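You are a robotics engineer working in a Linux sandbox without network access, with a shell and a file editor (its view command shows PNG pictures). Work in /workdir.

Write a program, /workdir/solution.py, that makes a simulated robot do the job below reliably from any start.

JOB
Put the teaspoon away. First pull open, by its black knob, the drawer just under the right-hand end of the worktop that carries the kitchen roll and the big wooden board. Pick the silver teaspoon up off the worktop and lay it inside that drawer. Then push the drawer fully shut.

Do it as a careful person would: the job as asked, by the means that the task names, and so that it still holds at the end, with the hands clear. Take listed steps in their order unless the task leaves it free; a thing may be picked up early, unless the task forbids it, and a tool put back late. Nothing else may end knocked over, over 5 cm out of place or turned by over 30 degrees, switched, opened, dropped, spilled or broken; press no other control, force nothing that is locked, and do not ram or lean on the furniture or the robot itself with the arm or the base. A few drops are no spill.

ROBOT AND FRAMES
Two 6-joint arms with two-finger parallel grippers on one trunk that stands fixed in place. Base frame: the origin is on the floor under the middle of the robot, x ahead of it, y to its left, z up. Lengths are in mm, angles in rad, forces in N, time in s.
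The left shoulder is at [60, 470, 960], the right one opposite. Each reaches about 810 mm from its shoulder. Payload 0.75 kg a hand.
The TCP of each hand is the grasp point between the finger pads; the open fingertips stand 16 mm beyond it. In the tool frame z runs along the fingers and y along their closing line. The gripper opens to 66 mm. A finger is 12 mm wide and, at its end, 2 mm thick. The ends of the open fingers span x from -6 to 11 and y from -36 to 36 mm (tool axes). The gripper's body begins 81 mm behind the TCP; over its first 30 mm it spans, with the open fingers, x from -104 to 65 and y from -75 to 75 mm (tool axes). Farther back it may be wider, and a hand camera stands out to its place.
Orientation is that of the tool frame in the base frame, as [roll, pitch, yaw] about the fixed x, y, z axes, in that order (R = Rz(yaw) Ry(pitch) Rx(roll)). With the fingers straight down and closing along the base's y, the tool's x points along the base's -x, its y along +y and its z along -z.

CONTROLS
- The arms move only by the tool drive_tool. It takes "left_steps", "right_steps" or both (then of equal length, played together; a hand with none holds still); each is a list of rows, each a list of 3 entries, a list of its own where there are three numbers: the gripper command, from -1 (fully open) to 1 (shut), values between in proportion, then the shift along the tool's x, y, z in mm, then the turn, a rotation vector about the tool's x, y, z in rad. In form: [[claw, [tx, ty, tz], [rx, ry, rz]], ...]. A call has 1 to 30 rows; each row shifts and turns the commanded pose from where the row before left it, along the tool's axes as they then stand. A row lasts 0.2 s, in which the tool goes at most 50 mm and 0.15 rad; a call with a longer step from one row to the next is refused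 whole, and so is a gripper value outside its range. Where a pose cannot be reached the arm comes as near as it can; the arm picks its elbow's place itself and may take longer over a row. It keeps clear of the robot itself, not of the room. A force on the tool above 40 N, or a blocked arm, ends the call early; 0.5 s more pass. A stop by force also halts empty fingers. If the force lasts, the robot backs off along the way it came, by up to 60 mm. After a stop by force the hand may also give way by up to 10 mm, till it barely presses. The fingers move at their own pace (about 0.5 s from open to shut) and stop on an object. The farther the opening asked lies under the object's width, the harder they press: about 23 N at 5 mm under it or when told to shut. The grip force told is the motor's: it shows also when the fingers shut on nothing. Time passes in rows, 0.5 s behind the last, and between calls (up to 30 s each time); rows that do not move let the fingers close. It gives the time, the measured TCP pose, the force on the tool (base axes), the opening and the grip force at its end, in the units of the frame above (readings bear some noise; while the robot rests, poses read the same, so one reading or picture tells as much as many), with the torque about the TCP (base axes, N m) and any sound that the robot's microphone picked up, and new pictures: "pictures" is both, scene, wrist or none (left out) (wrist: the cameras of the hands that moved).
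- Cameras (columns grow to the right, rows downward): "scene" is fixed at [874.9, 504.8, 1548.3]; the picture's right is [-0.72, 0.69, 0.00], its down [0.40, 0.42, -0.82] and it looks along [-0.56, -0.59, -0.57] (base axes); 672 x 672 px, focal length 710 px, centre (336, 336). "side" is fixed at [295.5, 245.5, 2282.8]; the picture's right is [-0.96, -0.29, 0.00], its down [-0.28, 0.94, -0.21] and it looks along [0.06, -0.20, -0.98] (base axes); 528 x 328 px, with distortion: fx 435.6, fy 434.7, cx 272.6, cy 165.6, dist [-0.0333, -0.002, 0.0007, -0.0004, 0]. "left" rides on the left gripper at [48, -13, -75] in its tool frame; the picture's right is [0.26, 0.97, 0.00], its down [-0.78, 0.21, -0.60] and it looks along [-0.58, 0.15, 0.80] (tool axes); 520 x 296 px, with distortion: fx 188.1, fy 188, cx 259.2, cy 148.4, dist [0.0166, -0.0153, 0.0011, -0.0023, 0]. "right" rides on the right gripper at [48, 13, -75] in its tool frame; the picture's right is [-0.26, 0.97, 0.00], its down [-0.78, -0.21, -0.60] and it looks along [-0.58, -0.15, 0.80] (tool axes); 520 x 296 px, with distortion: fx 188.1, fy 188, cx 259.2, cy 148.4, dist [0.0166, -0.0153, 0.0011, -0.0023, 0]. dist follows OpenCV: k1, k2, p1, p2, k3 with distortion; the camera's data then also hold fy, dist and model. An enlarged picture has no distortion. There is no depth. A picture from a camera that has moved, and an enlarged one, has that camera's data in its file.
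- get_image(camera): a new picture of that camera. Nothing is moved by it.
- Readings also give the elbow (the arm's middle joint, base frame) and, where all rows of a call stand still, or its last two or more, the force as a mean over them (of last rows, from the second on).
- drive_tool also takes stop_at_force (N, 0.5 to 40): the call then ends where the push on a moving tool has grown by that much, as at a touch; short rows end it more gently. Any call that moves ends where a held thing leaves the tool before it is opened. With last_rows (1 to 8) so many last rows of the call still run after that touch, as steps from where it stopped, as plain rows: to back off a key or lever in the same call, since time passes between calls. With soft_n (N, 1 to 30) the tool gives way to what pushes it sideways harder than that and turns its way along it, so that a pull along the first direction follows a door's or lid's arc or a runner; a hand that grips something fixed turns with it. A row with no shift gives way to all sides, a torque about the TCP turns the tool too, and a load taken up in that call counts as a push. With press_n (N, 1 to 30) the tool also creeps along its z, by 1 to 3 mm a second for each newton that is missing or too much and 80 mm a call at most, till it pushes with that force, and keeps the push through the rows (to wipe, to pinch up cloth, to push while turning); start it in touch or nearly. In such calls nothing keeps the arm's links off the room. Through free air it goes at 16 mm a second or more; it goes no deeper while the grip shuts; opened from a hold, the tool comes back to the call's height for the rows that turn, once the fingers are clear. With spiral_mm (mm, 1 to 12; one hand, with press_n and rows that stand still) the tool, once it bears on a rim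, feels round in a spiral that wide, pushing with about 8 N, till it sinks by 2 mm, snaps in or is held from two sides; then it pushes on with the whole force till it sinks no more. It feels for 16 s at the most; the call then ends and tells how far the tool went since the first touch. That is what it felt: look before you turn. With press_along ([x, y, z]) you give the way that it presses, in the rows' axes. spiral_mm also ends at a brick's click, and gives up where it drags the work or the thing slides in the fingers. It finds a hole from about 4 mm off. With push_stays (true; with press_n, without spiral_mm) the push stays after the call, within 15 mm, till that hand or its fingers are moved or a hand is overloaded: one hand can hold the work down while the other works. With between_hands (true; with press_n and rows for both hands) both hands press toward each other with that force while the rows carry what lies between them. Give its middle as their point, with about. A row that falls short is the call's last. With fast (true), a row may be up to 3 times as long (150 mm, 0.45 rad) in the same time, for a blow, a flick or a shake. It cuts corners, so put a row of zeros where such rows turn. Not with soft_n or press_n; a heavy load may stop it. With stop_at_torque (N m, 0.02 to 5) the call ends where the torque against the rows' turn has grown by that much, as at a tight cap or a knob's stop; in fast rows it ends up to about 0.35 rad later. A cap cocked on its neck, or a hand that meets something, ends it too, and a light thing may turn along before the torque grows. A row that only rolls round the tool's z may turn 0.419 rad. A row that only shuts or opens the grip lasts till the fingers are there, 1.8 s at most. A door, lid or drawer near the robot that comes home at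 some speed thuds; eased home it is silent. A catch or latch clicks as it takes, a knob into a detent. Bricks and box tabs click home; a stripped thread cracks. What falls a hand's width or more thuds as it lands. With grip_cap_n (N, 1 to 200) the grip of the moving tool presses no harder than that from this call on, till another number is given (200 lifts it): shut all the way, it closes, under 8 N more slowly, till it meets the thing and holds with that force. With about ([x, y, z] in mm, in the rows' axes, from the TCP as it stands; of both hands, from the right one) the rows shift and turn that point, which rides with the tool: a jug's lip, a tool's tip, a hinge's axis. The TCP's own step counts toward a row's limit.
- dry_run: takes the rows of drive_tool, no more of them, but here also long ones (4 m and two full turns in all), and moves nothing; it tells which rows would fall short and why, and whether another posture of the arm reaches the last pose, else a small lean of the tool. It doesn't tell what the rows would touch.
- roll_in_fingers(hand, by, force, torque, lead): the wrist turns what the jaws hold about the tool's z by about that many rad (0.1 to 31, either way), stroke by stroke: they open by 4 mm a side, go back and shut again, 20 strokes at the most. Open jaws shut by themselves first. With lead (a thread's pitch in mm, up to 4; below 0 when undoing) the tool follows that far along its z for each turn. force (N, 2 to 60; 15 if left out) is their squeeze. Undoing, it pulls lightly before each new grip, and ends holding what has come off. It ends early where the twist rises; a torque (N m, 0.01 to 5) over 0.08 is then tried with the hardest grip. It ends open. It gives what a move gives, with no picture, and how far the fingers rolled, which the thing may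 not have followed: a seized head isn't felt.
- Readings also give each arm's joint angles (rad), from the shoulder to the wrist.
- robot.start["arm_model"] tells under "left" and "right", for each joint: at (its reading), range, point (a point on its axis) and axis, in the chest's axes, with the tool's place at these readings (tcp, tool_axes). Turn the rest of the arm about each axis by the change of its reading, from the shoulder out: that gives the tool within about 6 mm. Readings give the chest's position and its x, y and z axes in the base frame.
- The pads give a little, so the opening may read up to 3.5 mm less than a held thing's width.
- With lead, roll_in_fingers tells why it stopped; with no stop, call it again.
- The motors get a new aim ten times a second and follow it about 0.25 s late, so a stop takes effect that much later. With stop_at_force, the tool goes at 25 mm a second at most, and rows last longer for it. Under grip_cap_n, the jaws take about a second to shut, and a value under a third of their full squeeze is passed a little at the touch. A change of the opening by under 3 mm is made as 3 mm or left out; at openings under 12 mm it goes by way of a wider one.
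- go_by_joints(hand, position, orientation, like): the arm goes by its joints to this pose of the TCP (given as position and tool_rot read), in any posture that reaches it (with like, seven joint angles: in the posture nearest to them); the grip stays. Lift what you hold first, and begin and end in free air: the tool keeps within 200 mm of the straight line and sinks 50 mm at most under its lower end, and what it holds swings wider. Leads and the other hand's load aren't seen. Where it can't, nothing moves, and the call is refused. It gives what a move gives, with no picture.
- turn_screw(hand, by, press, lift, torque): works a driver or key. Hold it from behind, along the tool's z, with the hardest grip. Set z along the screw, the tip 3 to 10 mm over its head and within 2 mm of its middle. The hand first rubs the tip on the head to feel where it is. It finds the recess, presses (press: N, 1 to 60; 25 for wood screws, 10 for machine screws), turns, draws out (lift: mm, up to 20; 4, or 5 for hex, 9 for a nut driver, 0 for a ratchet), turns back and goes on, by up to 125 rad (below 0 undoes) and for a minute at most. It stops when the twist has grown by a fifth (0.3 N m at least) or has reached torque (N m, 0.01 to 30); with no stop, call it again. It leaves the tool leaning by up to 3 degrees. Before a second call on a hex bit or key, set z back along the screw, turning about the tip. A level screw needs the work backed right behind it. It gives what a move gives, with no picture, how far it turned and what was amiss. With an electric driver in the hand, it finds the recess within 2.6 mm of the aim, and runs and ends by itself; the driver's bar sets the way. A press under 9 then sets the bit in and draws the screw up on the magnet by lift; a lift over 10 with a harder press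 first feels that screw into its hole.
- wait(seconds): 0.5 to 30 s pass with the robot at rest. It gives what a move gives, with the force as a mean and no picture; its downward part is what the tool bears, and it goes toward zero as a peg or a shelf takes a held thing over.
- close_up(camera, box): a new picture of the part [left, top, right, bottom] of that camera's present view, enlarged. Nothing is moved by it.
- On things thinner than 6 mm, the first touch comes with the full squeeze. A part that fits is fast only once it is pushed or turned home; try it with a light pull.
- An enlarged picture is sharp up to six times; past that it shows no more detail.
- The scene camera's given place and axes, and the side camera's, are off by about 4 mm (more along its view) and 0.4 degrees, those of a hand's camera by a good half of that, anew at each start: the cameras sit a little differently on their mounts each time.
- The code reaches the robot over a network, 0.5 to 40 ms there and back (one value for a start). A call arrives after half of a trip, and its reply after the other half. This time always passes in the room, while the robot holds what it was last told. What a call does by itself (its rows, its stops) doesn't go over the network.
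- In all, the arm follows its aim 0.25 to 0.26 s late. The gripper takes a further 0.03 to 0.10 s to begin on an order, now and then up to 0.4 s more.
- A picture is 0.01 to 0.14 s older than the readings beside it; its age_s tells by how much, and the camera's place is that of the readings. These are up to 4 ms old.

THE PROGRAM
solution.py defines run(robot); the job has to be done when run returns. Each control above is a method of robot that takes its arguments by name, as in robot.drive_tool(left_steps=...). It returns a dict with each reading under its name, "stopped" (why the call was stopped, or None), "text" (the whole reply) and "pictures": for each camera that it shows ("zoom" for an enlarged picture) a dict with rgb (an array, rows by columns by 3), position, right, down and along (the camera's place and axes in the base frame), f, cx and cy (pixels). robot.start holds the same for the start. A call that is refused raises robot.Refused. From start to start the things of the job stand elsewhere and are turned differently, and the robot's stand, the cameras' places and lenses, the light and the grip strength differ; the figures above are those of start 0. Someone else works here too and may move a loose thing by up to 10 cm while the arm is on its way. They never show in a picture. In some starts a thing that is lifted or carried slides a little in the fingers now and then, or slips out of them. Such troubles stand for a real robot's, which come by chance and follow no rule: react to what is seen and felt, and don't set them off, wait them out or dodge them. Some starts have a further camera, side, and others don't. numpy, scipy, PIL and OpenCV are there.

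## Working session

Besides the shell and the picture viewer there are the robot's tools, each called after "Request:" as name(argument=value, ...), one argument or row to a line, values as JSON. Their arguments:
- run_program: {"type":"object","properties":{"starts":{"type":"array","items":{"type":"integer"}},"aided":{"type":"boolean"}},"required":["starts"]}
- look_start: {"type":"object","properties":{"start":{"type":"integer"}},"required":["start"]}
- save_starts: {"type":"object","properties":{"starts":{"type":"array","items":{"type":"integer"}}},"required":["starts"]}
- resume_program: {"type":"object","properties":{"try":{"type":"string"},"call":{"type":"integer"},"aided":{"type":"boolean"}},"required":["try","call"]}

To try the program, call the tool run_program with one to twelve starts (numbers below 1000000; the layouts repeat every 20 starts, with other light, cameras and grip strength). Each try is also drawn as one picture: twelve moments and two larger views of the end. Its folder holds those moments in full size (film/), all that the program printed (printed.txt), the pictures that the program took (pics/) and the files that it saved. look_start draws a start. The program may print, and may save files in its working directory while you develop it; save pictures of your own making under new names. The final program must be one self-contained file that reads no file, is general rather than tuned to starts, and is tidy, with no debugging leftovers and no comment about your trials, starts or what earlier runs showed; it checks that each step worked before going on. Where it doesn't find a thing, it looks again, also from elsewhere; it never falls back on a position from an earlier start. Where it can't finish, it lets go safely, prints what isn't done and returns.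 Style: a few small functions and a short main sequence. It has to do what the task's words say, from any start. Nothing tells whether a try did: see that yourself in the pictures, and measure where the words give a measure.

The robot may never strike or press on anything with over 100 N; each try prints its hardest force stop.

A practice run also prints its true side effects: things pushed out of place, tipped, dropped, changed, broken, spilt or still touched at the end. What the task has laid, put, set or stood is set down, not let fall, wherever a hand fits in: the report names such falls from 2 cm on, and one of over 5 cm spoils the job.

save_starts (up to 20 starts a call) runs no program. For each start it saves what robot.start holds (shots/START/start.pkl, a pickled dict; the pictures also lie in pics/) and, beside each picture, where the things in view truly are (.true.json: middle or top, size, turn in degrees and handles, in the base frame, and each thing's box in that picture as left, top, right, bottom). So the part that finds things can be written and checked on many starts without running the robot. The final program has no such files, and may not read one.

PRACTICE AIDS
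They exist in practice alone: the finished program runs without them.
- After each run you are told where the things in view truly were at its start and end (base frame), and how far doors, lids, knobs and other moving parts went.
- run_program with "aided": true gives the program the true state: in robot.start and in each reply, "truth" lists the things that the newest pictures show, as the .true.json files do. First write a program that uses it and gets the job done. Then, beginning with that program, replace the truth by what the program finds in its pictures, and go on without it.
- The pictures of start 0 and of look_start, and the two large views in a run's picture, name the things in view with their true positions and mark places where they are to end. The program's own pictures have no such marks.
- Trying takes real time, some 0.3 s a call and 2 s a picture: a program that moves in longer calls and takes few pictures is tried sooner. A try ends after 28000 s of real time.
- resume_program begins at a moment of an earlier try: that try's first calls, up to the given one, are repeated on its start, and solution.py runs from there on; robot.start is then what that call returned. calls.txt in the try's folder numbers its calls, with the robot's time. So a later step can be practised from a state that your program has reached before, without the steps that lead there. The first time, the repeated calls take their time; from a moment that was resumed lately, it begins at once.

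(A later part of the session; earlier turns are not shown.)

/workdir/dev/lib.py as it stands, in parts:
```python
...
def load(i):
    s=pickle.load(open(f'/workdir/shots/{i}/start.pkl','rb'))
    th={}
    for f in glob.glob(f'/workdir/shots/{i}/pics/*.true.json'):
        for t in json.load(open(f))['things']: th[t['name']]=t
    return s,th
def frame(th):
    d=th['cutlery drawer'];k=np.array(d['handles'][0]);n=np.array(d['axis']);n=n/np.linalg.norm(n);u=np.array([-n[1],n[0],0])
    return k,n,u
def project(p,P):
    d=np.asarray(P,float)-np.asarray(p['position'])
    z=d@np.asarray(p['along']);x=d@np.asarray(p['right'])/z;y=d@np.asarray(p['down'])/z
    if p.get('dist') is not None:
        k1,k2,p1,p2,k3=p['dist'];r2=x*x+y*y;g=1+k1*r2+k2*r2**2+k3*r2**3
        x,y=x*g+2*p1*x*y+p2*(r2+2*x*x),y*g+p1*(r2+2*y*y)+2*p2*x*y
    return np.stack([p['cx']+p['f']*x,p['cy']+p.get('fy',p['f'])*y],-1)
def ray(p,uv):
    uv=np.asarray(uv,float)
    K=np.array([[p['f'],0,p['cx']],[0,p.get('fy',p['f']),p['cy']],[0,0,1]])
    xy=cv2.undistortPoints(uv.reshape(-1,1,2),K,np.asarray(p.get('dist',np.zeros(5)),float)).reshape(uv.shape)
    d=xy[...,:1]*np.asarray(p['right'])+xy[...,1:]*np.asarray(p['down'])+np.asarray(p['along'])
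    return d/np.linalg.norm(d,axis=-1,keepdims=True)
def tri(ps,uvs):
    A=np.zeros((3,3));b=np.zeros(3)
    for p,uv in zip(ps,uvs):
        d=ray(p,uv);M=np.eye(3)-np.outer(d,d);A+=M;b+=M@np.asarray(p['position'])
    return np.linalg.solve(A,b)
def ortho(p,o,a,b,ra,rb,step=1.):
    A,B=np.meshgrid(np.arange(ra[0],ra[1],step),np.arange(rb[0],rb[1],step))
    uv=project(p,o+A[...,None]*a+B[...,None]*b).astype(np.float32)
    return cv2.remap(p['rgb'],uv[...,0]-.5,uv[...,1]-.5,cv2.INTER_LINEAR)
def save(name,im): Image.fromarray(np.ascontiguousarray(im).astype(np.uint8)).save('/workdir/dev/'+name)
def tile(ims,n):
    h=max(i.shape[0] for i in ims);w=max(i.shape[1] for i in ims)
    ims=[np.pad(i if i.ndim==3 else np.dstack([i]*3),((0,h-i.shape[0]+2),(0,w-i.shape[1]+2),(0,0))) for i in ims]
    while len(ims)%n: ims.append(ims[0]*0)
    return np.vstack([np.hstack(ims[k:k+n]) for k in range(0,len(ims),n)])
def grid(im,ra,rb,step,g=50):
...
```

View /workdir/dev/a.png

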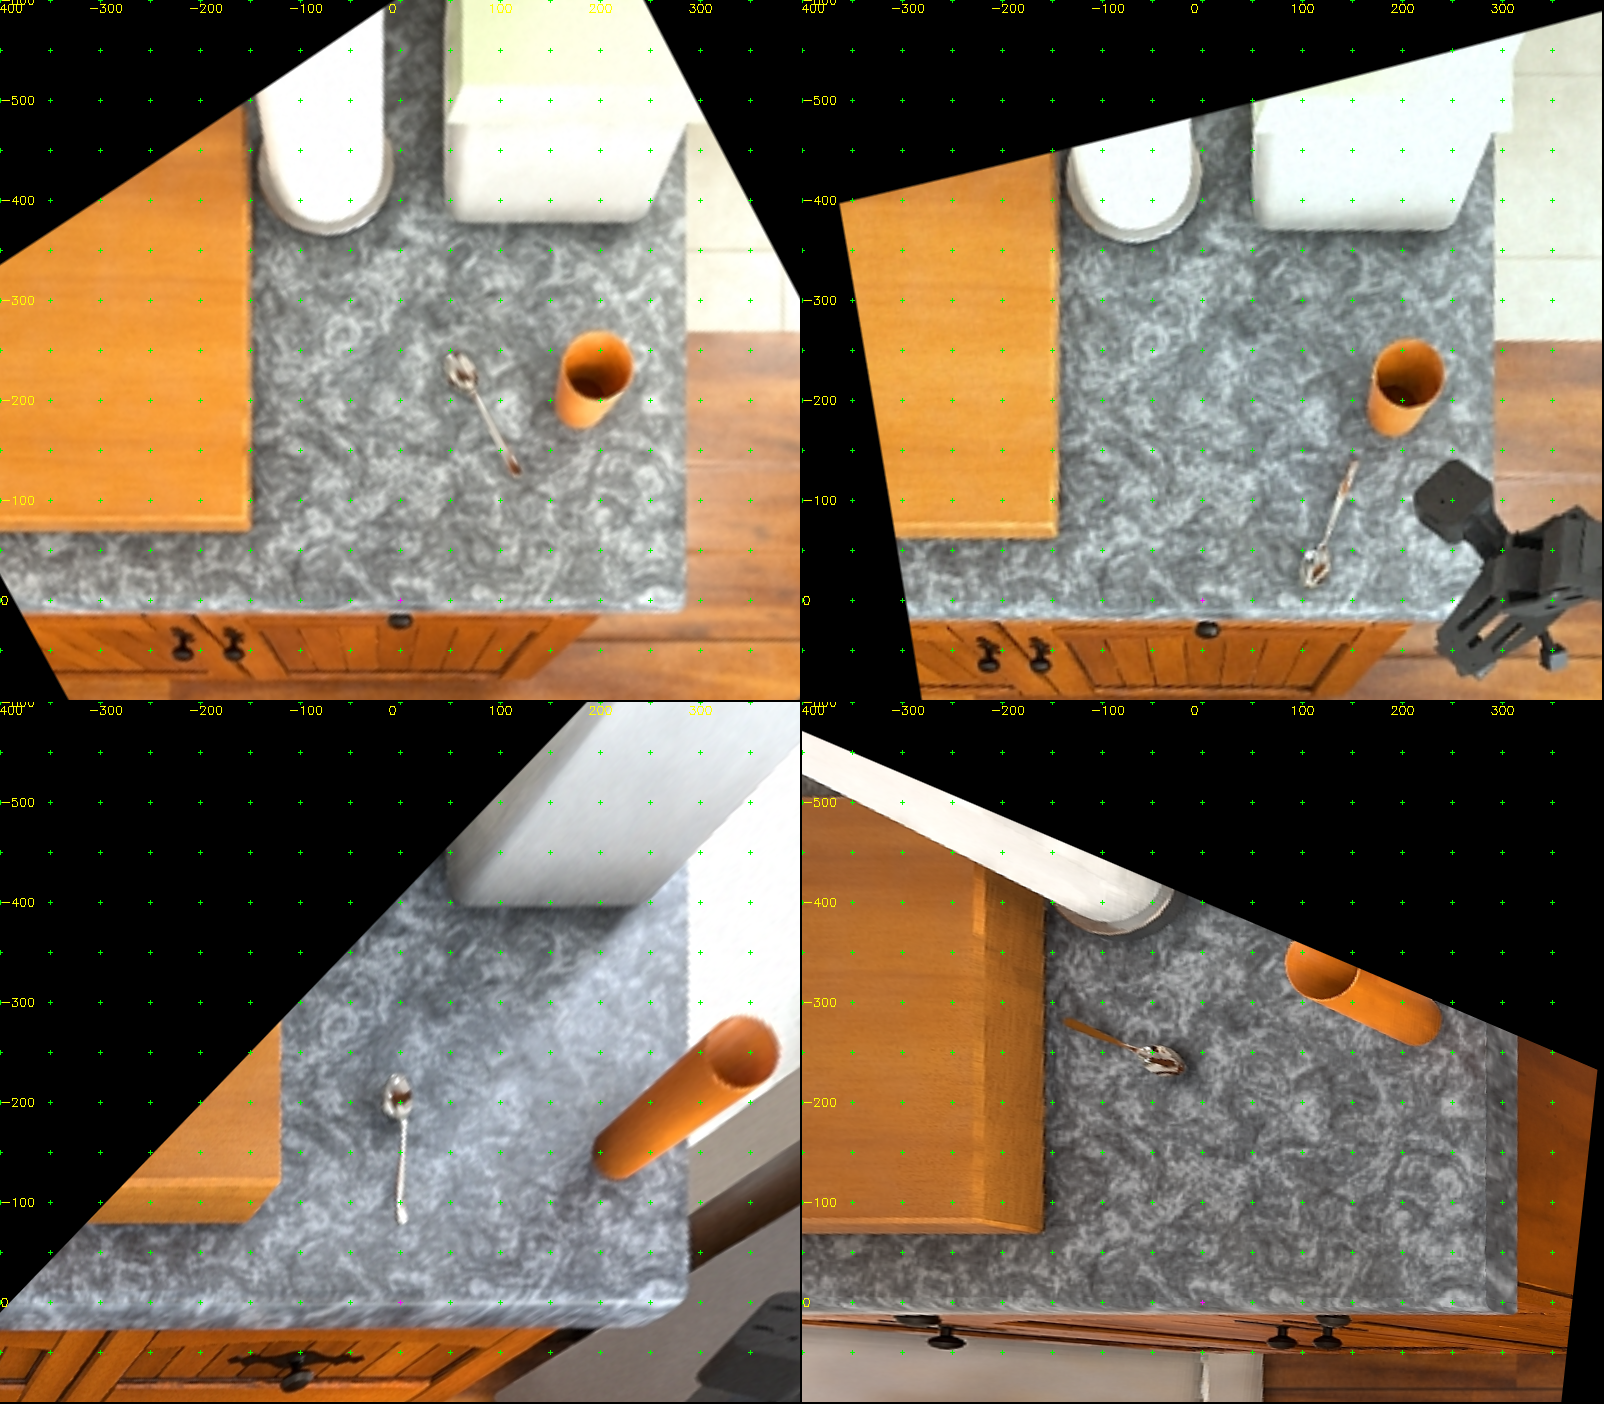

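View /workdir/dev/b.png

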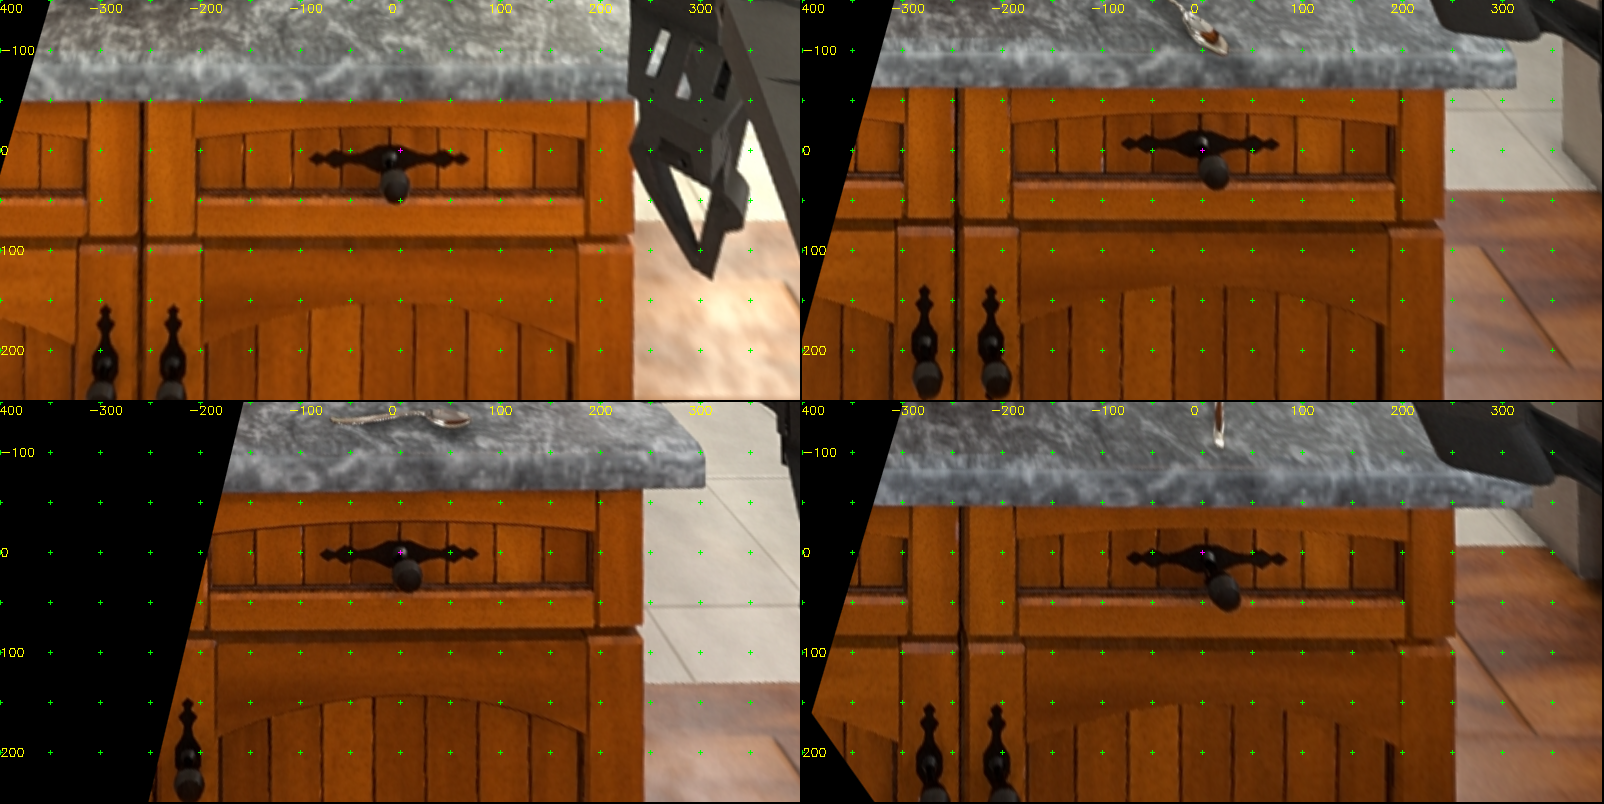

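```bash
cd /workdir && cat > solution.py <<'EOF'
import numpy as np, pickle, time
from scipy.spatial.transform import Rotation as Rot
def show(tag,r):
    print(tag,{k:v for k,v in r.items() if k not in('text','pictures','truth','arm_model') and not k.startswith(('left','chest'))})
def run(robot):
    print([a for a in dir(robot) if not a.startswith('_')])
    print(robot.start['truth'])
    out=[]
    for cam,box in (('scene',[380,80,560,320]),('scene',[10,10,170,170]),('scene',[70,380,200,480]),('scene',[120,470,232,582]),('side',[240,160,350,250]),('right',[160,60,360,200])):
        r=robot.close_up(camera=cam,box=box); out.append(r); print(r['text']); print({k:(v.shape if k=='rgb' else v) for k,v in r['pictures']['zoom'].items()}, list(r))
    r=robot.drive_tool(right_steps=[[-1,[0,0,0],[0,0,0]]]*2); print(r['text']); show('zero',r)
    r=robot.drive_tool(right_steps=[[-1,[0,0,0],[0,0,0]]]*2); show('zero',r)
    for i in range(3):
        r=robot.drive_tool(right_steps=[[-1,[0,0,-10],[0,0,0]]]); show('up10',r)
    for i in range(4):
        r=robot.drive_tool(right_steps=[[-1,[-2,0,0],[0,0,0]]]); show('fw2',r)
    r=robot.dry_run(right_steps=[[-1,[-400,0,0],[0,0,0]],[-1,[-400,0,0],[0,0,0]]]); print(r)
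    r=robot.go_by_joints(hand='right',position=[450,-250,1100],orientation=[3.14,0,3.14]); print(r['text']); 
    for i in range(3):
        r=robot.drive_tool(right_steps=[[-1,[0,0,0],[0,0,0]]]*2); show('zero',r)
    r=robot.drive_tool(right_steps=[[-1,[0,0,0],[0,.1,0]]]*3,pictures='both'); show('rot',r); out.append(r)
    r=robot.close_up(camera='right',box=[0,0,520,296]); out.append(r); print(r['pictures']['zoom']['rgb'].shape)
    r=robot.drive_tool(right_steps=[[1,[0,0,0],[0,0,0]]],pictures='wrist'); show('shut',r); out.append(r)
    r=robot.drive_tool(right_steps=[[0,[0,0,0],[0,0,0]]],pictures='wrist'); show('half',r); out.append(r)
    pickle.dump(out,open('out.pkl','wb'))
EOF
```

```text
(no output)
```

Request:
run_program(
  starts=[0],
  aided=true,
)

```text
start 0: the program ran to its end; ended at 16 s after 24 calls; force stops 0; side effects: none; picture: runs/003_start0/film.png
truly, at the start (base frame, mm): cutlery drawer middle [745.0, -272.0, 763.0], slid to 0.0 (shut 0.0, open 410.0); teaspoon middle [598.0, -169.0, 917.0], turned 12.0 degrees; magnetic planner middle [-40.0, -988.0, 1070.0], turned 135.0 degrees
truly, at the end (base frame, mm): cutlery drawer middle [745.0, -272.0, 763.0], slid to 0.0 (shut 0.0, open 410.0); teaspoon middle [598.0, -169.0, 917.0], turned 12.0 degrees; toddler beaker middle [525.0, -355.0, 953.0], turned -135.0 degrees
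truly, parts that move: cutlery drawer slides from 0 (shut) to 410 (open) mm: 0 at the start, 0 to 0 on the way, 0 at the end
ht_elbow': [198.9, -392.0, 1221.1], "right joints allow a turn about the tool's z of": [2.443, -3.491]}
zero {'stopped': None, 'time_s': 11.2, 'right_position': [450.4, -250.9, 1094.9], 'right_tool_rot': [-3.133, -0.012, 3.138], 'right_contact_force': [-13.1, -8.6, -8.2], 'right_mean force': [-13.35, -8.11, -8.14], 'right_wrist_torque': [0.07, -0.21, 0.01], 'right_grip_width': 66.0, 'right_grasp_force': 0.1, 'right_joint angles': [0.511, 0.354, 0.0, 0.967, 0.0, 1.836, 0.515], 'right_elbow': [200.1, -392.2, 1220.9], "right joints allow a turn about the tool's z of": [2.443, -3.491]}
zero {'stopped': None, 'time_s': 12.1, 'right_position': [450.4, -250.9, 1094.9], 'right_tool_rot': [-3.133, -0.012, 3.138], 'right_contact_force': [-12.1, -7.6, -7.8], 'right_mean force': [-12.48, -7.4, -7.27], 'right_wrist_torque': [0.07, -0.18, -0.01], 'right_grip_width': 66.0, 'right_grasp_force': 0.1, 'right_joint angles': [0.511, 0.354, 0.0, 0.967, 0.0, 1.836, 0.515], 'right_elbow': [200.1, -392.2, 1220.9], "right joints allow a turn about the tool's z of": [2.443, -3.491]}
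rot {'stopped': None, 'time_s': 13.2, 'right_position': [449.8, -249.3, 1093.9], 'right_tool_rot': [-3.133, -0.267, -3.142], 'right_contact_force': [-26.3, -11.5, -14.9], 'right_wrist_torque': [0.11, -0.39, -0.06], 'right_grip_width': 66.0, 'right_grasp_force': 0.1, 'right_joint angles': [0.466, 0.59, 0.0, 0.604, 0.138, 2.187, 0.529], 'right_elbow': [253.0, -372.9, 1175.9], "right joints allow a turn about the tool's z of": [2.443, -3.491]}
(295, 520, 3)
shut {'stopped': None, 'time_s': 14.8, 'right_position': [449.3, -249.2, 1094.0], 'right_tool_rot': [-3.135, -0.273, -3.14], 'right_contact_force': [-6.8, -2.9, -1.5], 'right_mean force': [-13.75, -6.35, -6.74], 'right_wrist_torque': [-0.27, 0.24, 0.02], 'right_grip_width': 0.0, 'right_grasp_force': 17.3, 'right_joint angles': [0.464, 0.592, 0.0, 0.602, 0.141, 2.19, 0.531], 'right_elbow': [254.0, -373.1, 1176.3], "right joints allow a turn about the tool's z of": [2.443, -3.491]}
half {'stopped': None, 'time_s': 15.7, 'right_position': [449.7, -249.7, 1094.0], 'right_tool_rot': [-3.138, -0.274, 3.138], 'right_contact_force': [-9.4, -5.0, -2.6], 'right_mean force': [-8.7, -4.1, -2.56], 'right_wrist_torque': [-0.25, 0.18, 0.06], 'right_grip_width': 33.0, 'right_grasp_force': 0.1, 'right_joint angles': [0.463, 0.592, 0.0, 0.602, 0.145, 2.19, 0.534], 'right_elbow': [254.0, -373.1, 1176.3], "right joints allow a turn about the tool's z of": [2.443, -3.491]}
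```

```bash
cd /workdir/runs/003_start0; ls . pics film; cat calls.txt | cut -c1-200; cut -c1-420 printed.txt | grep -v '^left\|^chest' | head -90
```

```text
.:
calls.txt
film
film.png
out.pkl
pics
printed.txt
solution.py

film:
00_0s.png
01_0s.png
02_6s.png
03_6s.png
04_6s.png
05_11s.png
06_11s.png
07_13s.png
08_13s.png
09_13s.png
10_16s.png
11_16s.png

pics:
000_left.json
000_left.png
000_right.json
000_right.png
000_scene.json
000_scene.png
000_side.json
000_side.png
001_zoom.json
001_zoom.png
002_zoom.json
002_zoom.png
003_zoom.json
003_zoom.png
004_zoom.json
004_zoom.png
005_zoom.json
005_zoom.png
006_zoom.json
006_zoom.png
023_right.json
023_right.png
023_scene.json
023_scene.png
024_zoom.json
024_zoom.png
025_right.json
025_right.png
026_right.json
026_right.png
1 0.1 s close_up
2 0.1 s close_up
3 0.1 s close_up
4 0.2 s close_up
5 0.2 s close_up
6 0.2 s close_up
7 1.1 s drive_tool
8 2.0 s drive_tool
9 2.8 s drive_tool
10 3.5 s drive_tool
11 4.2 s drive_tool
12 4.9 s drive_tool
13 5.7 s drive_tool
14 6.4 s drive_tool
15 7.1 s drive_tool
16 7.1 s dry_run
17 9.3 s go_by_joints
18 10.2 s drive_tool
19 11.2 s drive_tool
20 12.1 s drive_tool
21 13.2 s drive_tool
22 13.2 s close_up
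23 14.8 s drive_tool
24 15.7 s drive_tool
['Refused', 'start']
[{'name': 'cutlery drawer', 'centre': [745.0, -272.0, 763.0], 'handles': [[593.0, -119.0, 785.0]], 'moves': 'slides', 'axis': [-0.71, 0.71, 0.0], 'now': 0.0, 'shut_open': [0.0, 410.0]}, {'name': 'teaspoon', 'centre': [598.0, -169.0, 917.0], 'size': [140.0, 29.0, 14.0], 'yaw': 12.0, 'tilt': 0, 'foot_top_z': [910.0, 924.0], 'handles': [[579.0, -173.0, 917.0]]}, {'name': 'magnetic planner', 'centre': [-40.0, -988.0, 107
2.80 times; it has an f, cx and cy of its own
{'position': array([ 874.9,  504.8, 1548.3]), 'right': array([-0.7238,  0.69  ,  0.    ]), 'down': array([ 0.3965,  0.4159, -0.8184]), 'along': array([-0.5647, -0.5923, -0.5747]), 'f': 1986.7, 'cx': -39.2, 'cy': 716.8, 'age_s': 0.081, 'rgb': (672, 672, 3)} ['stopped', 'text', '2.80 times; it has an f, cx and cy of its own', 'truth', 'pictures']
4.20 times; it has an f, cx and cy of its own
{'position': array([ 874.9,  504.8, 1548.3]), 'right': array([-0.7238,  0.69  ,  0.    ]), 'down': array([ 0.3965,  0.4159, -0.8184]), 'along': array([-0.5647, -0.5923, -0.5747]), 'f': 2980.1, 'cx': 1369.2, 'cy': 1369.2, 'age_s': 0.077, 'rgb': (672, 672, 3)} ['stopped', 'text', '4.20 times; it has an f, cx and cy of its own', 'truth', 'pictures']
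5.17 times; it has an f, cx and cy of its own
{'position': array([ 874.9,  504.8, 1548.3]), 'right': array([-0.7238,  0.69  ,  0.    ]), 'down': array([ 0.3965,  0.4159, -0.8184]), 'along': array([-0.5647, -0.5923, -0.5747]), 'f': 3667.8, 'cx': 1375.0, 'cy': -149.9, 'age_s': 0.074, 'rgb': (672, 672, 3)} ['stopped', 'text', '5.17 times; it has an f, cx and cy of its own', 'truth', 'pictures']
6.00 times; it has an f, cx and cy of its own
{'position': array([ 874.9,  504.8, 1548.3]), 'right': array([-0.7238,  0.69  ,  0.    ]), 'down': array([ 0.3965,  0.4159, -0.8184]), 'along': array([-0.5647, -0.5923, -0.5747]), 'f': 4257.2, 'cx': 1296.0, 'cy': -804.0, 'age_s': 0.104, 'rgb': (672, 672, 3)} ['stopped', 'text', '6.00 times; it has an f, cx and cy of its own', 'truth', 'pictures']
3.64 times; it has an f, cx and cy of its own
{'position': array([ 295.5,  245.5, 2282.8]), 'right': array([-0.9573, -0.2892,  0.    ]), 'down': array([-0.283 ,  0.9365, -0.2073]), 'along': array([ 0.06  , -0.1984, -0.9783]), 'f': 1584.1, 'cx': 182.1, 'cy': 20.3, 'age_s': 0.093, 'rgb': (328, 528, 3)} ['stopped', 'text', '3.64 times; it has an f, cx and cy of its own', 'truth', 'pictures']
2.11 times; it has an f, cx and cy of its own
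{'position': array([ 256.5, -732. , 1141.6]), 'right': array([0.2581, 0.9659, 0.0199]), 'down': array([ 0.7895, -0.2227,  0.5719]), 'along': array([ 0.5568, -0.132 , -0.8201]), 'f': 396.8, 'cx': 257.3, 'cy': 186.6, 'age_s': 0.1, 'rgb': (295, 520, 3)} ['stopped', 'text', '2.11 times; it has an f, cx and cy of its own', 'truth', 'pictures']
time_s: 1.1
right_position: [302.0, -742.9, 1065.6]
right_tool_rot: [3.114, -0.024, 3.14]
right_contact_force: [-0.2, 1.1, -0.5]
right_mean force: [0.09, 0.36, 0.14]
right_wrist_torque: [-0.04, 0.03, 0.0]
right_grip_width: 66.0
right_grasp_force: 0.1
right_joint angles: [-0.845, 0.042, 0.0, 1.501, 0.0, 1.635, -0.845]
right_elbow: [108.1, -523.9, 1256.9]
right joints allow a turn about the tool's z of: [3.84, -2.094]
zero {'stopped': None, 'time_s': 1.1, 'right_position': [302.0, -742.9, 1065.6], 'right_tool_rot': [3.114, -0.024, 3.14], 'right_contact_force': [-0.2, 1.1, -0.5], 'right_mean force': [0.09, 0.36, 0.14], 'right_wrist_torque': [-0.04, 0.03, 0.0], 'right_grip_width': 66.0, 'right_grasp_force': 0.1, 'right_joint angles': [-0.845, 0.042, 0.0, 1.501, 0.0, 1.635, -0.845], 'right_elbow': [108.1, -523.9, 1256.9], "right join
zero {'stopped': None, 'time_s': 2.0, 'right_position': [301.9, -742.9, 1065.6], 'right_tool_rot': [3.114, -0.024, 3.14], 'right_contact_force': [-0.2, -0.1, 0.0], 'right_mean force': [-0.07, 0.51, 0.06], 'right_wrist_torque': [0.03, 0.03, 0.03], 'right_grip_width': 66.0, 'right_grasp_force': 0.1, 'right_joint angles': [-0.845, 0.042, 0.0, 1.501, 0.0, 1.635, -0.845], 'right_elbow': [108.1, -523.9, 1256.9], "right joi
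up10 {'stopped': None, 'time_s': 2.8, 'right_position': [301.2, -742.2, 1073.4], 'right_tool_rot': [3.112, -0.026, 3.14], 'right_contact_force': [-7.0, 7.8, -8.7], 'right_wrist_torque': [-0.32, -0.26, -0.02], 'right_grip_width': 66.0, 'right_grasp_force': 0.1, 'right_joint angles': [-0.845, 0.042, 0.0, 1.475, 0.0, 1.663, -0.845], 'right_elbow': [108.1, -523.9, 1256.9], "right joints allow a turn about the tool's z of
up10 {'stopped': None, 'time_s': 3.5, 'right_position': [301.4, -742.2, 1085.7], 'right_tool_rot': [3.116, -0.023, 3.14], 'right_contact_force': [-8.2, 9.5, -8.1], 'right_wrist_torque': [-0.37, -0.24, 0.02], 'right_grip_width': 66.0, 'right_grasp_force': 0.1, 'right_joint angles': [-0.846, 0.042, 0.0, 1.435, 0.0, 1.702, -0.845], 'right_elbow': [108.1, -523.9, 1256.9], "right joints allow a turn about the tool's z of"
up10 {'stopped': None, 'time_s': 4.2, 'right_position': [300.9, -741.9, 1097.2], 'right_tool_rot': [3.117, -0.021, 3.14], 'right_contact_force': [-10.9, 10.2, -10.7], 'right_wrist_torque': [-0.35, -0.27, 0.03], 'right_grip_width': 66.0, 'right_grasp_force': 0.0, 'right_joint angles': [-0.846, 0.044, 0.0, 1.395, 0.0, 1.735, -0.845], 'right_elbow': [108.1, -523.9, 1256.9], "right joints allow a turn about the tool's z 
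fw2 {'stopped': None, 'time_s': 4.9, 'right_position': [302.6, -742.3, 1098.0], 'right_tool_rot': [3.118, -0.021, 3.14], 'right_contact_force': [-10.6, 10.3, -10.3], 'right_wrist_torque': [-0.36, -0.24, 0.03], 'right_grip_width': 66.0, 'right_grasp_force': 0.0, 'right_joint angles': [-0.843, 0.047, 0.0, 1.386, 0.0, 1.738, -0.843], 'right_elbow': [109.1, -524.9, 1257.0], "right joints allow a turn about the tool's z o
fw2 {'stopped': None, 'time_s': 5.7, 'right_position': [304.4, -742.5, 1097.3], 'right_tool_rot': [3.117, -0.021, -3.141], 'right_contact_force': [-10.9, 11.5, -10.6], 'right_wrist_torque': [-0.35, -0.24, 0.01], 'right_grip_width': 66.0, 'right_grasp_force': 0.1, 'right_joint angles': [-0.841, 0.052, 0.0, 1.382, 0.0, 1.738, -0.84], 'right_elbow': [110.0, -525.9, 1256.1], "right joints allow a turn about the tool's z 
fw2 {'stopped': None, 'time_s': 6.4, 'right_position': [306.1, -743.1, 1097.7], 'right_tool_rot': [3.117, -0.021, -3.141], 'right_contact_force': [-11.2, 11.0, -10.2], 'right_wrist_torque': [-0.38, -0.27, 0.01], 'right_grip_width': 66.0, 'right_grasp_force': 0.2, 'right_joint angles': [-0.838, 0.058, 0.0, 1.375, 0.0, 1.742, -0.838], 'right_elbow': [110.9, -527.2, 1256.1], "right joints allow a turn about the tool's z
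fw2 {'stopped': None, 'time_s': 7.1, 'right_position': [308.2, -742.9, 1096.8], 'right_tool_rot': [3.117, -0.023, 3.142], 'right_contact_force': [-10.1, 10.4, -9.5], 'right_wrist_torque': [-0.26, -0.14, 0.02], 'right_grip_width': 66.0, 'right_grasp_force': 0.0, 'right_joint angles': [-0.833, 0.063, 0.0, 1.372, 0.0, 1.742, -0.833], 'right_elbow': [113.0, -527.9, 1256.1], "right joints allow a turn about the tool's z o
{'stopped': None, 'text': 'right hand would fall short: row 1, 2 (row 1: the arm is stretched; short by 233.0 mm and 0.0 rad; no clear posture reaches the last pose from here)', 'right hand would fall short': 'row 1, 2 (row 1: the arm is stretched; short by 233.0 mm and 0.0 rad; no clear posture reaches the last pose from here)', 'truth': [{'name': 'cutlery drawer', 'centre': [745.0, -272.0, 763.0], 'handles': [[593.
time_s: 9.3
right_position: [450.1, -251.7, 1094.7]
right_tool_rot: [-3.133, -0.014, 3.138]
right_contact_force: [-18.7, -10.9, -13.5]
right_wrist_torque: [0.15, -0.41, 0.0]
right_grip_width: 66.0
right_grasp_force: 0.1
right_joint angles: [0.51, 0.353, 0.0, 0.972, 0.0, 1.834, 0.513]
right_elbow: [198.9, -392.0, 1221.1]
zero {'stopped': None, 'time_s': 10.2, 'right_position': [450.3, -251.0, 1094.8], 'right_tool_rot': [-3.133, -0.014, 3.138], 'right_contact_force': [-13.4, -8.8, -8.6], 'right_mean force': [-16.4, -9.71, -10.54], 'right_wrist_torque': [0.03, -0.21, 0.02], 'right_grip_width': 66.0, 'right_grasp_force': 0.0, 'right_joint angles': [0.511, 0.354, 0.0, 0.969, 0.0, 1.836, 0.515], 'right_elbow': [198.9, -392.0, 1221.1], "ri
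zero {'stopped': None, 'time_s': 11.2, 'right_position': [450.4, -250.9, 1094.9], 'right_tool_rot': [-3.133, -0.012, 3.138], 'right_contact_force': [-13.1, -8.6, -8.2], 'right_mean force': [-13.35, -8.11, -8.14], 'right_wrist_torque': [0.07, -0.21, 0.01], 'right_grip_width': 66.0, 'right_grasp_force': 0.1, 'right_joint angles': [0.511, 0.354, 0.0, 0.967, 0.0, 1.836, 0.515], 'right_elbow': [200.1, -392.2, 1220.9], "ri
zero {'stopped': None, 'time_s': 12.1, 'right_position': [450.4, -250.9, 1094.9], 'right_tool_rot': [-3.133, -0.012, 3.138], 'right_contact_force': [-12.1, -7.6, -7.8], 'right_mean force': [-12.48, -7.4, -7.27], 'right_wrist_torque': [0.07, -0.18, -0.01], 'right_grip_width': 66.0, 'right_grasp_force': 0.1, 'right_joint angles': [0.511, 0.354, 0.0, 0.967, 0.0, 1.836, 0.515], 'right_elbow': [200.1, -392.2, 1220.9], "ri
rot {'stopped': None, 'time_s': 13.2, 'right_position': [449.8, -249.3, 1093.9], 'right_tool_rot': [-3.133, -0.267, -3.142], 'right_contact_force': [-26.3, -11.5, -14.9], 'right_wrist_torque': [0.11, -0.39, -0.06], 'right_grip_width': 66.0, 'right_grasp_force': 0.1, 'right_joint angles': [0.466, 0.59, 0.0, 0.604, 0.138, 2.187, 0.529], 'right_elbow': [253.0, -372.9, 1175.9], "right joints allow a turn about the tool's
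(295, 520, 3)
shut {'stopped': None, 'time_s': 14.8, 'right_position': [449.3, -249.2, 1094.0], 'right_tool_rot': [-3.135, -0.273, -3.14], 'right_contact_force': [-6.8, -2.9, -1.5], 'right_mean force': [-13.75, -6.35, -6.74], 'right_wrist_torque': [-0.27, 0.24, 0.02], 'right_grip_width': 0.0, 'right_grasp_force': 17.3, 'right_joint angles': [0.464, 0.592, 0.0, 0.602, 0.141, 2.19, 0.531], 'right_elbow': [254.0, -373.1, 1176.3], "ri
half {'stopped': None, 'time_s': 15.7, 'right_position': [449.7, -249.7, 1094.0], 'right_tool_rot': [-3.138, -0.274, 3.138], 'right_contact_force': [-9.4, -5.0, -2.6], 'right_mean force': [-8.7, -4.1, -2.56], 'right_wrist_torque': [-0.25, 0.18, 0.06], 'right_grip_width': 33.0, 'right_grasp_force': 0.1, 'right_joint angles': [0.463, 0.592, 0.0, 0.602, 0.145, 2.19, 0.534], 'right_elbow': [254.0, -373.1, 1176.3], "right
```

```bash
cd /workdir/dev; python3 -c "
from lib import *
o=pickle.load(open('../runs/003_start0/out.pkl','rb'))
save('a.png',tile([r['pictures']['zoom']['rgb'] for r in o[:4]],2))
save('b.png',tile([o[4]['pictures']['zoom']['rgb'],o[5]['pictures']['zoom']['rgb'],o[6]['pictures']['right']['rgb'],o[7]['pictures']['zoom']['rgb'],o[8]['pictures']['right']['rgb'],o[9]['pictures']['right']['rgb']],2))
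print({k:v for k,v in o[7]['pictures']['zoom'].items() if k!='rgb'})
"
```

```text
{'position': array([ 424. , -236.1, 1178.2]), 'right': array([ 0.25,  0.97, -0.08]), 'down': array([ 0.91, -0.2 ,  0.37]), 'along': array([ 0.34, -0.16, -0.92]), 'f': 164.9, 'cx': 250.8, 'cy': 150.0, 'age_s': 0.087}
```

View /workdir/dev/a.png

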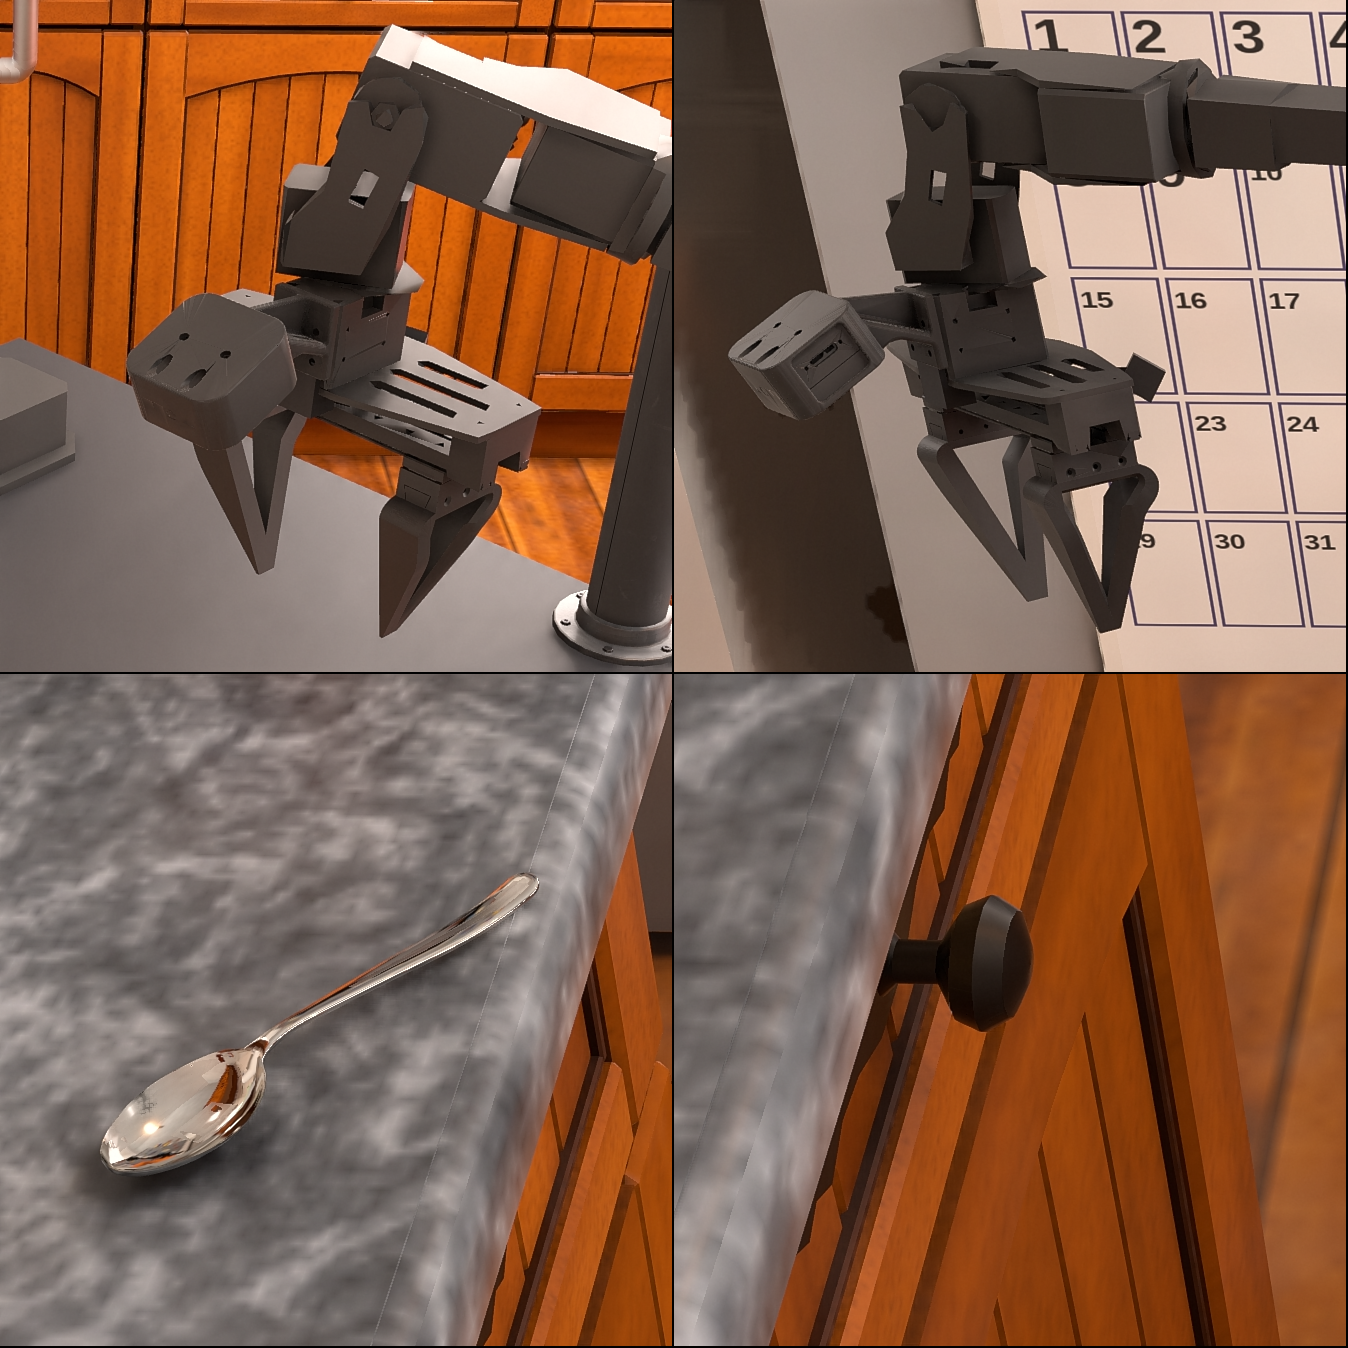

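View /workdir/dev/b.png

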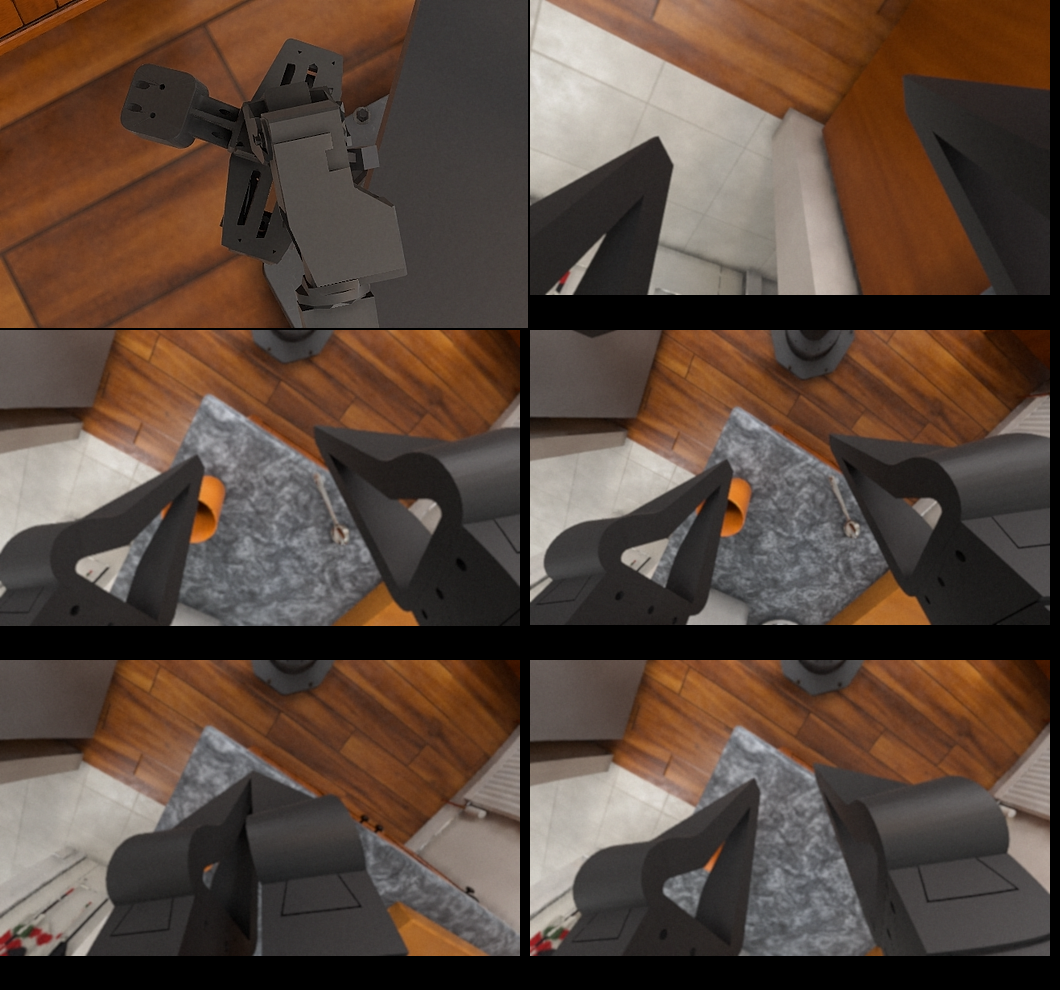

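```bash
cd /workdir/dev; cat > t1.py <<'EOF'
from lib import *
from scipy.spatial.transform import Rotation as Rot
s,th=load(0);k,n,u=frame(th)
sc,sd=s['pictures']['scene'],s['pictures']['side']
print('table corner FR',tri([sc,sd],[(214,260),(372,41)]),'BR',tri([sc,sd],[(358,201),(483,72)]))
def onz(p,uv,z):
    d=ray(p,uv);return p['position']+d*(z-p['position'][2])/d[2]
for z in(833,): print(onz(sc,(214,260),z),onz(sc,(671,525),z),onz(sd,(372,41),z),onz(sd,(296,320),z))
o=pickle.load(open('../runs/003_start0/out.pkl','rb'))
# overlay gripper boxes
def boxes(side):
    return [((-6,-36,-10),(11,36,16)),((-22,-55,-56),(27,55,-42)),((-25,-75,-100),(28,75,-72)),((-104,-23,-160),(-55,23,-100)),((38,side*13-9,-88),(62,side*13+9,-68)),((-22,-25,-170),(28,25,-100))]
ims=[]
for i,h in((0,'left'),(1,'right'),(4,'left')):
    p=o[i]['pictures']['zoom'];im=p['rgb'].copy()
    R=Rot.from_euler('xyz',s[h+'_tool_rot']).as_matrix();t=np.array(s[h+'_position'])
    for (lo,hi),col in zip(boxes(1 if h=='right' else -1),[(255,0,0),(0,255,0),(0,255,255),(255,255,0),(255,0,255),(255,255,255)]):
        C=np.array([[(lo,hi)[a][0],(lo,hi)[b][1],(lo,hi)[c][2]] for a in(0,1) for b in(0,1) for c in(0,1)])
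        uv=project(p,C@R.T+t).astype(int)
        for a in range(8):
            for b in(1,2,4):
                if not a&b: cv2.line(im,tuple(uv[a]),tuple(uv[a|b]),col,1)
    ims.append(im)
p=o[3]['pictures']['zoom']
ims.append(grid(ortho(p,k,n,u*-1,(-40,30),(-35,35),.125),(-40,30),(-35,35),.125,10))
save('a.png',tile(ims,2))
EOF
python3 t1.py
```

```text
table corner FR [ 172.79 -594.29  839.86] BR [-238.82 -590.8   843.69]
[ 165.95 -604.79  833.  ] [152.27 364.29 833.  ] [ 172.29 -598.38  833.  ] [167.96 410.63 833.  ]
```

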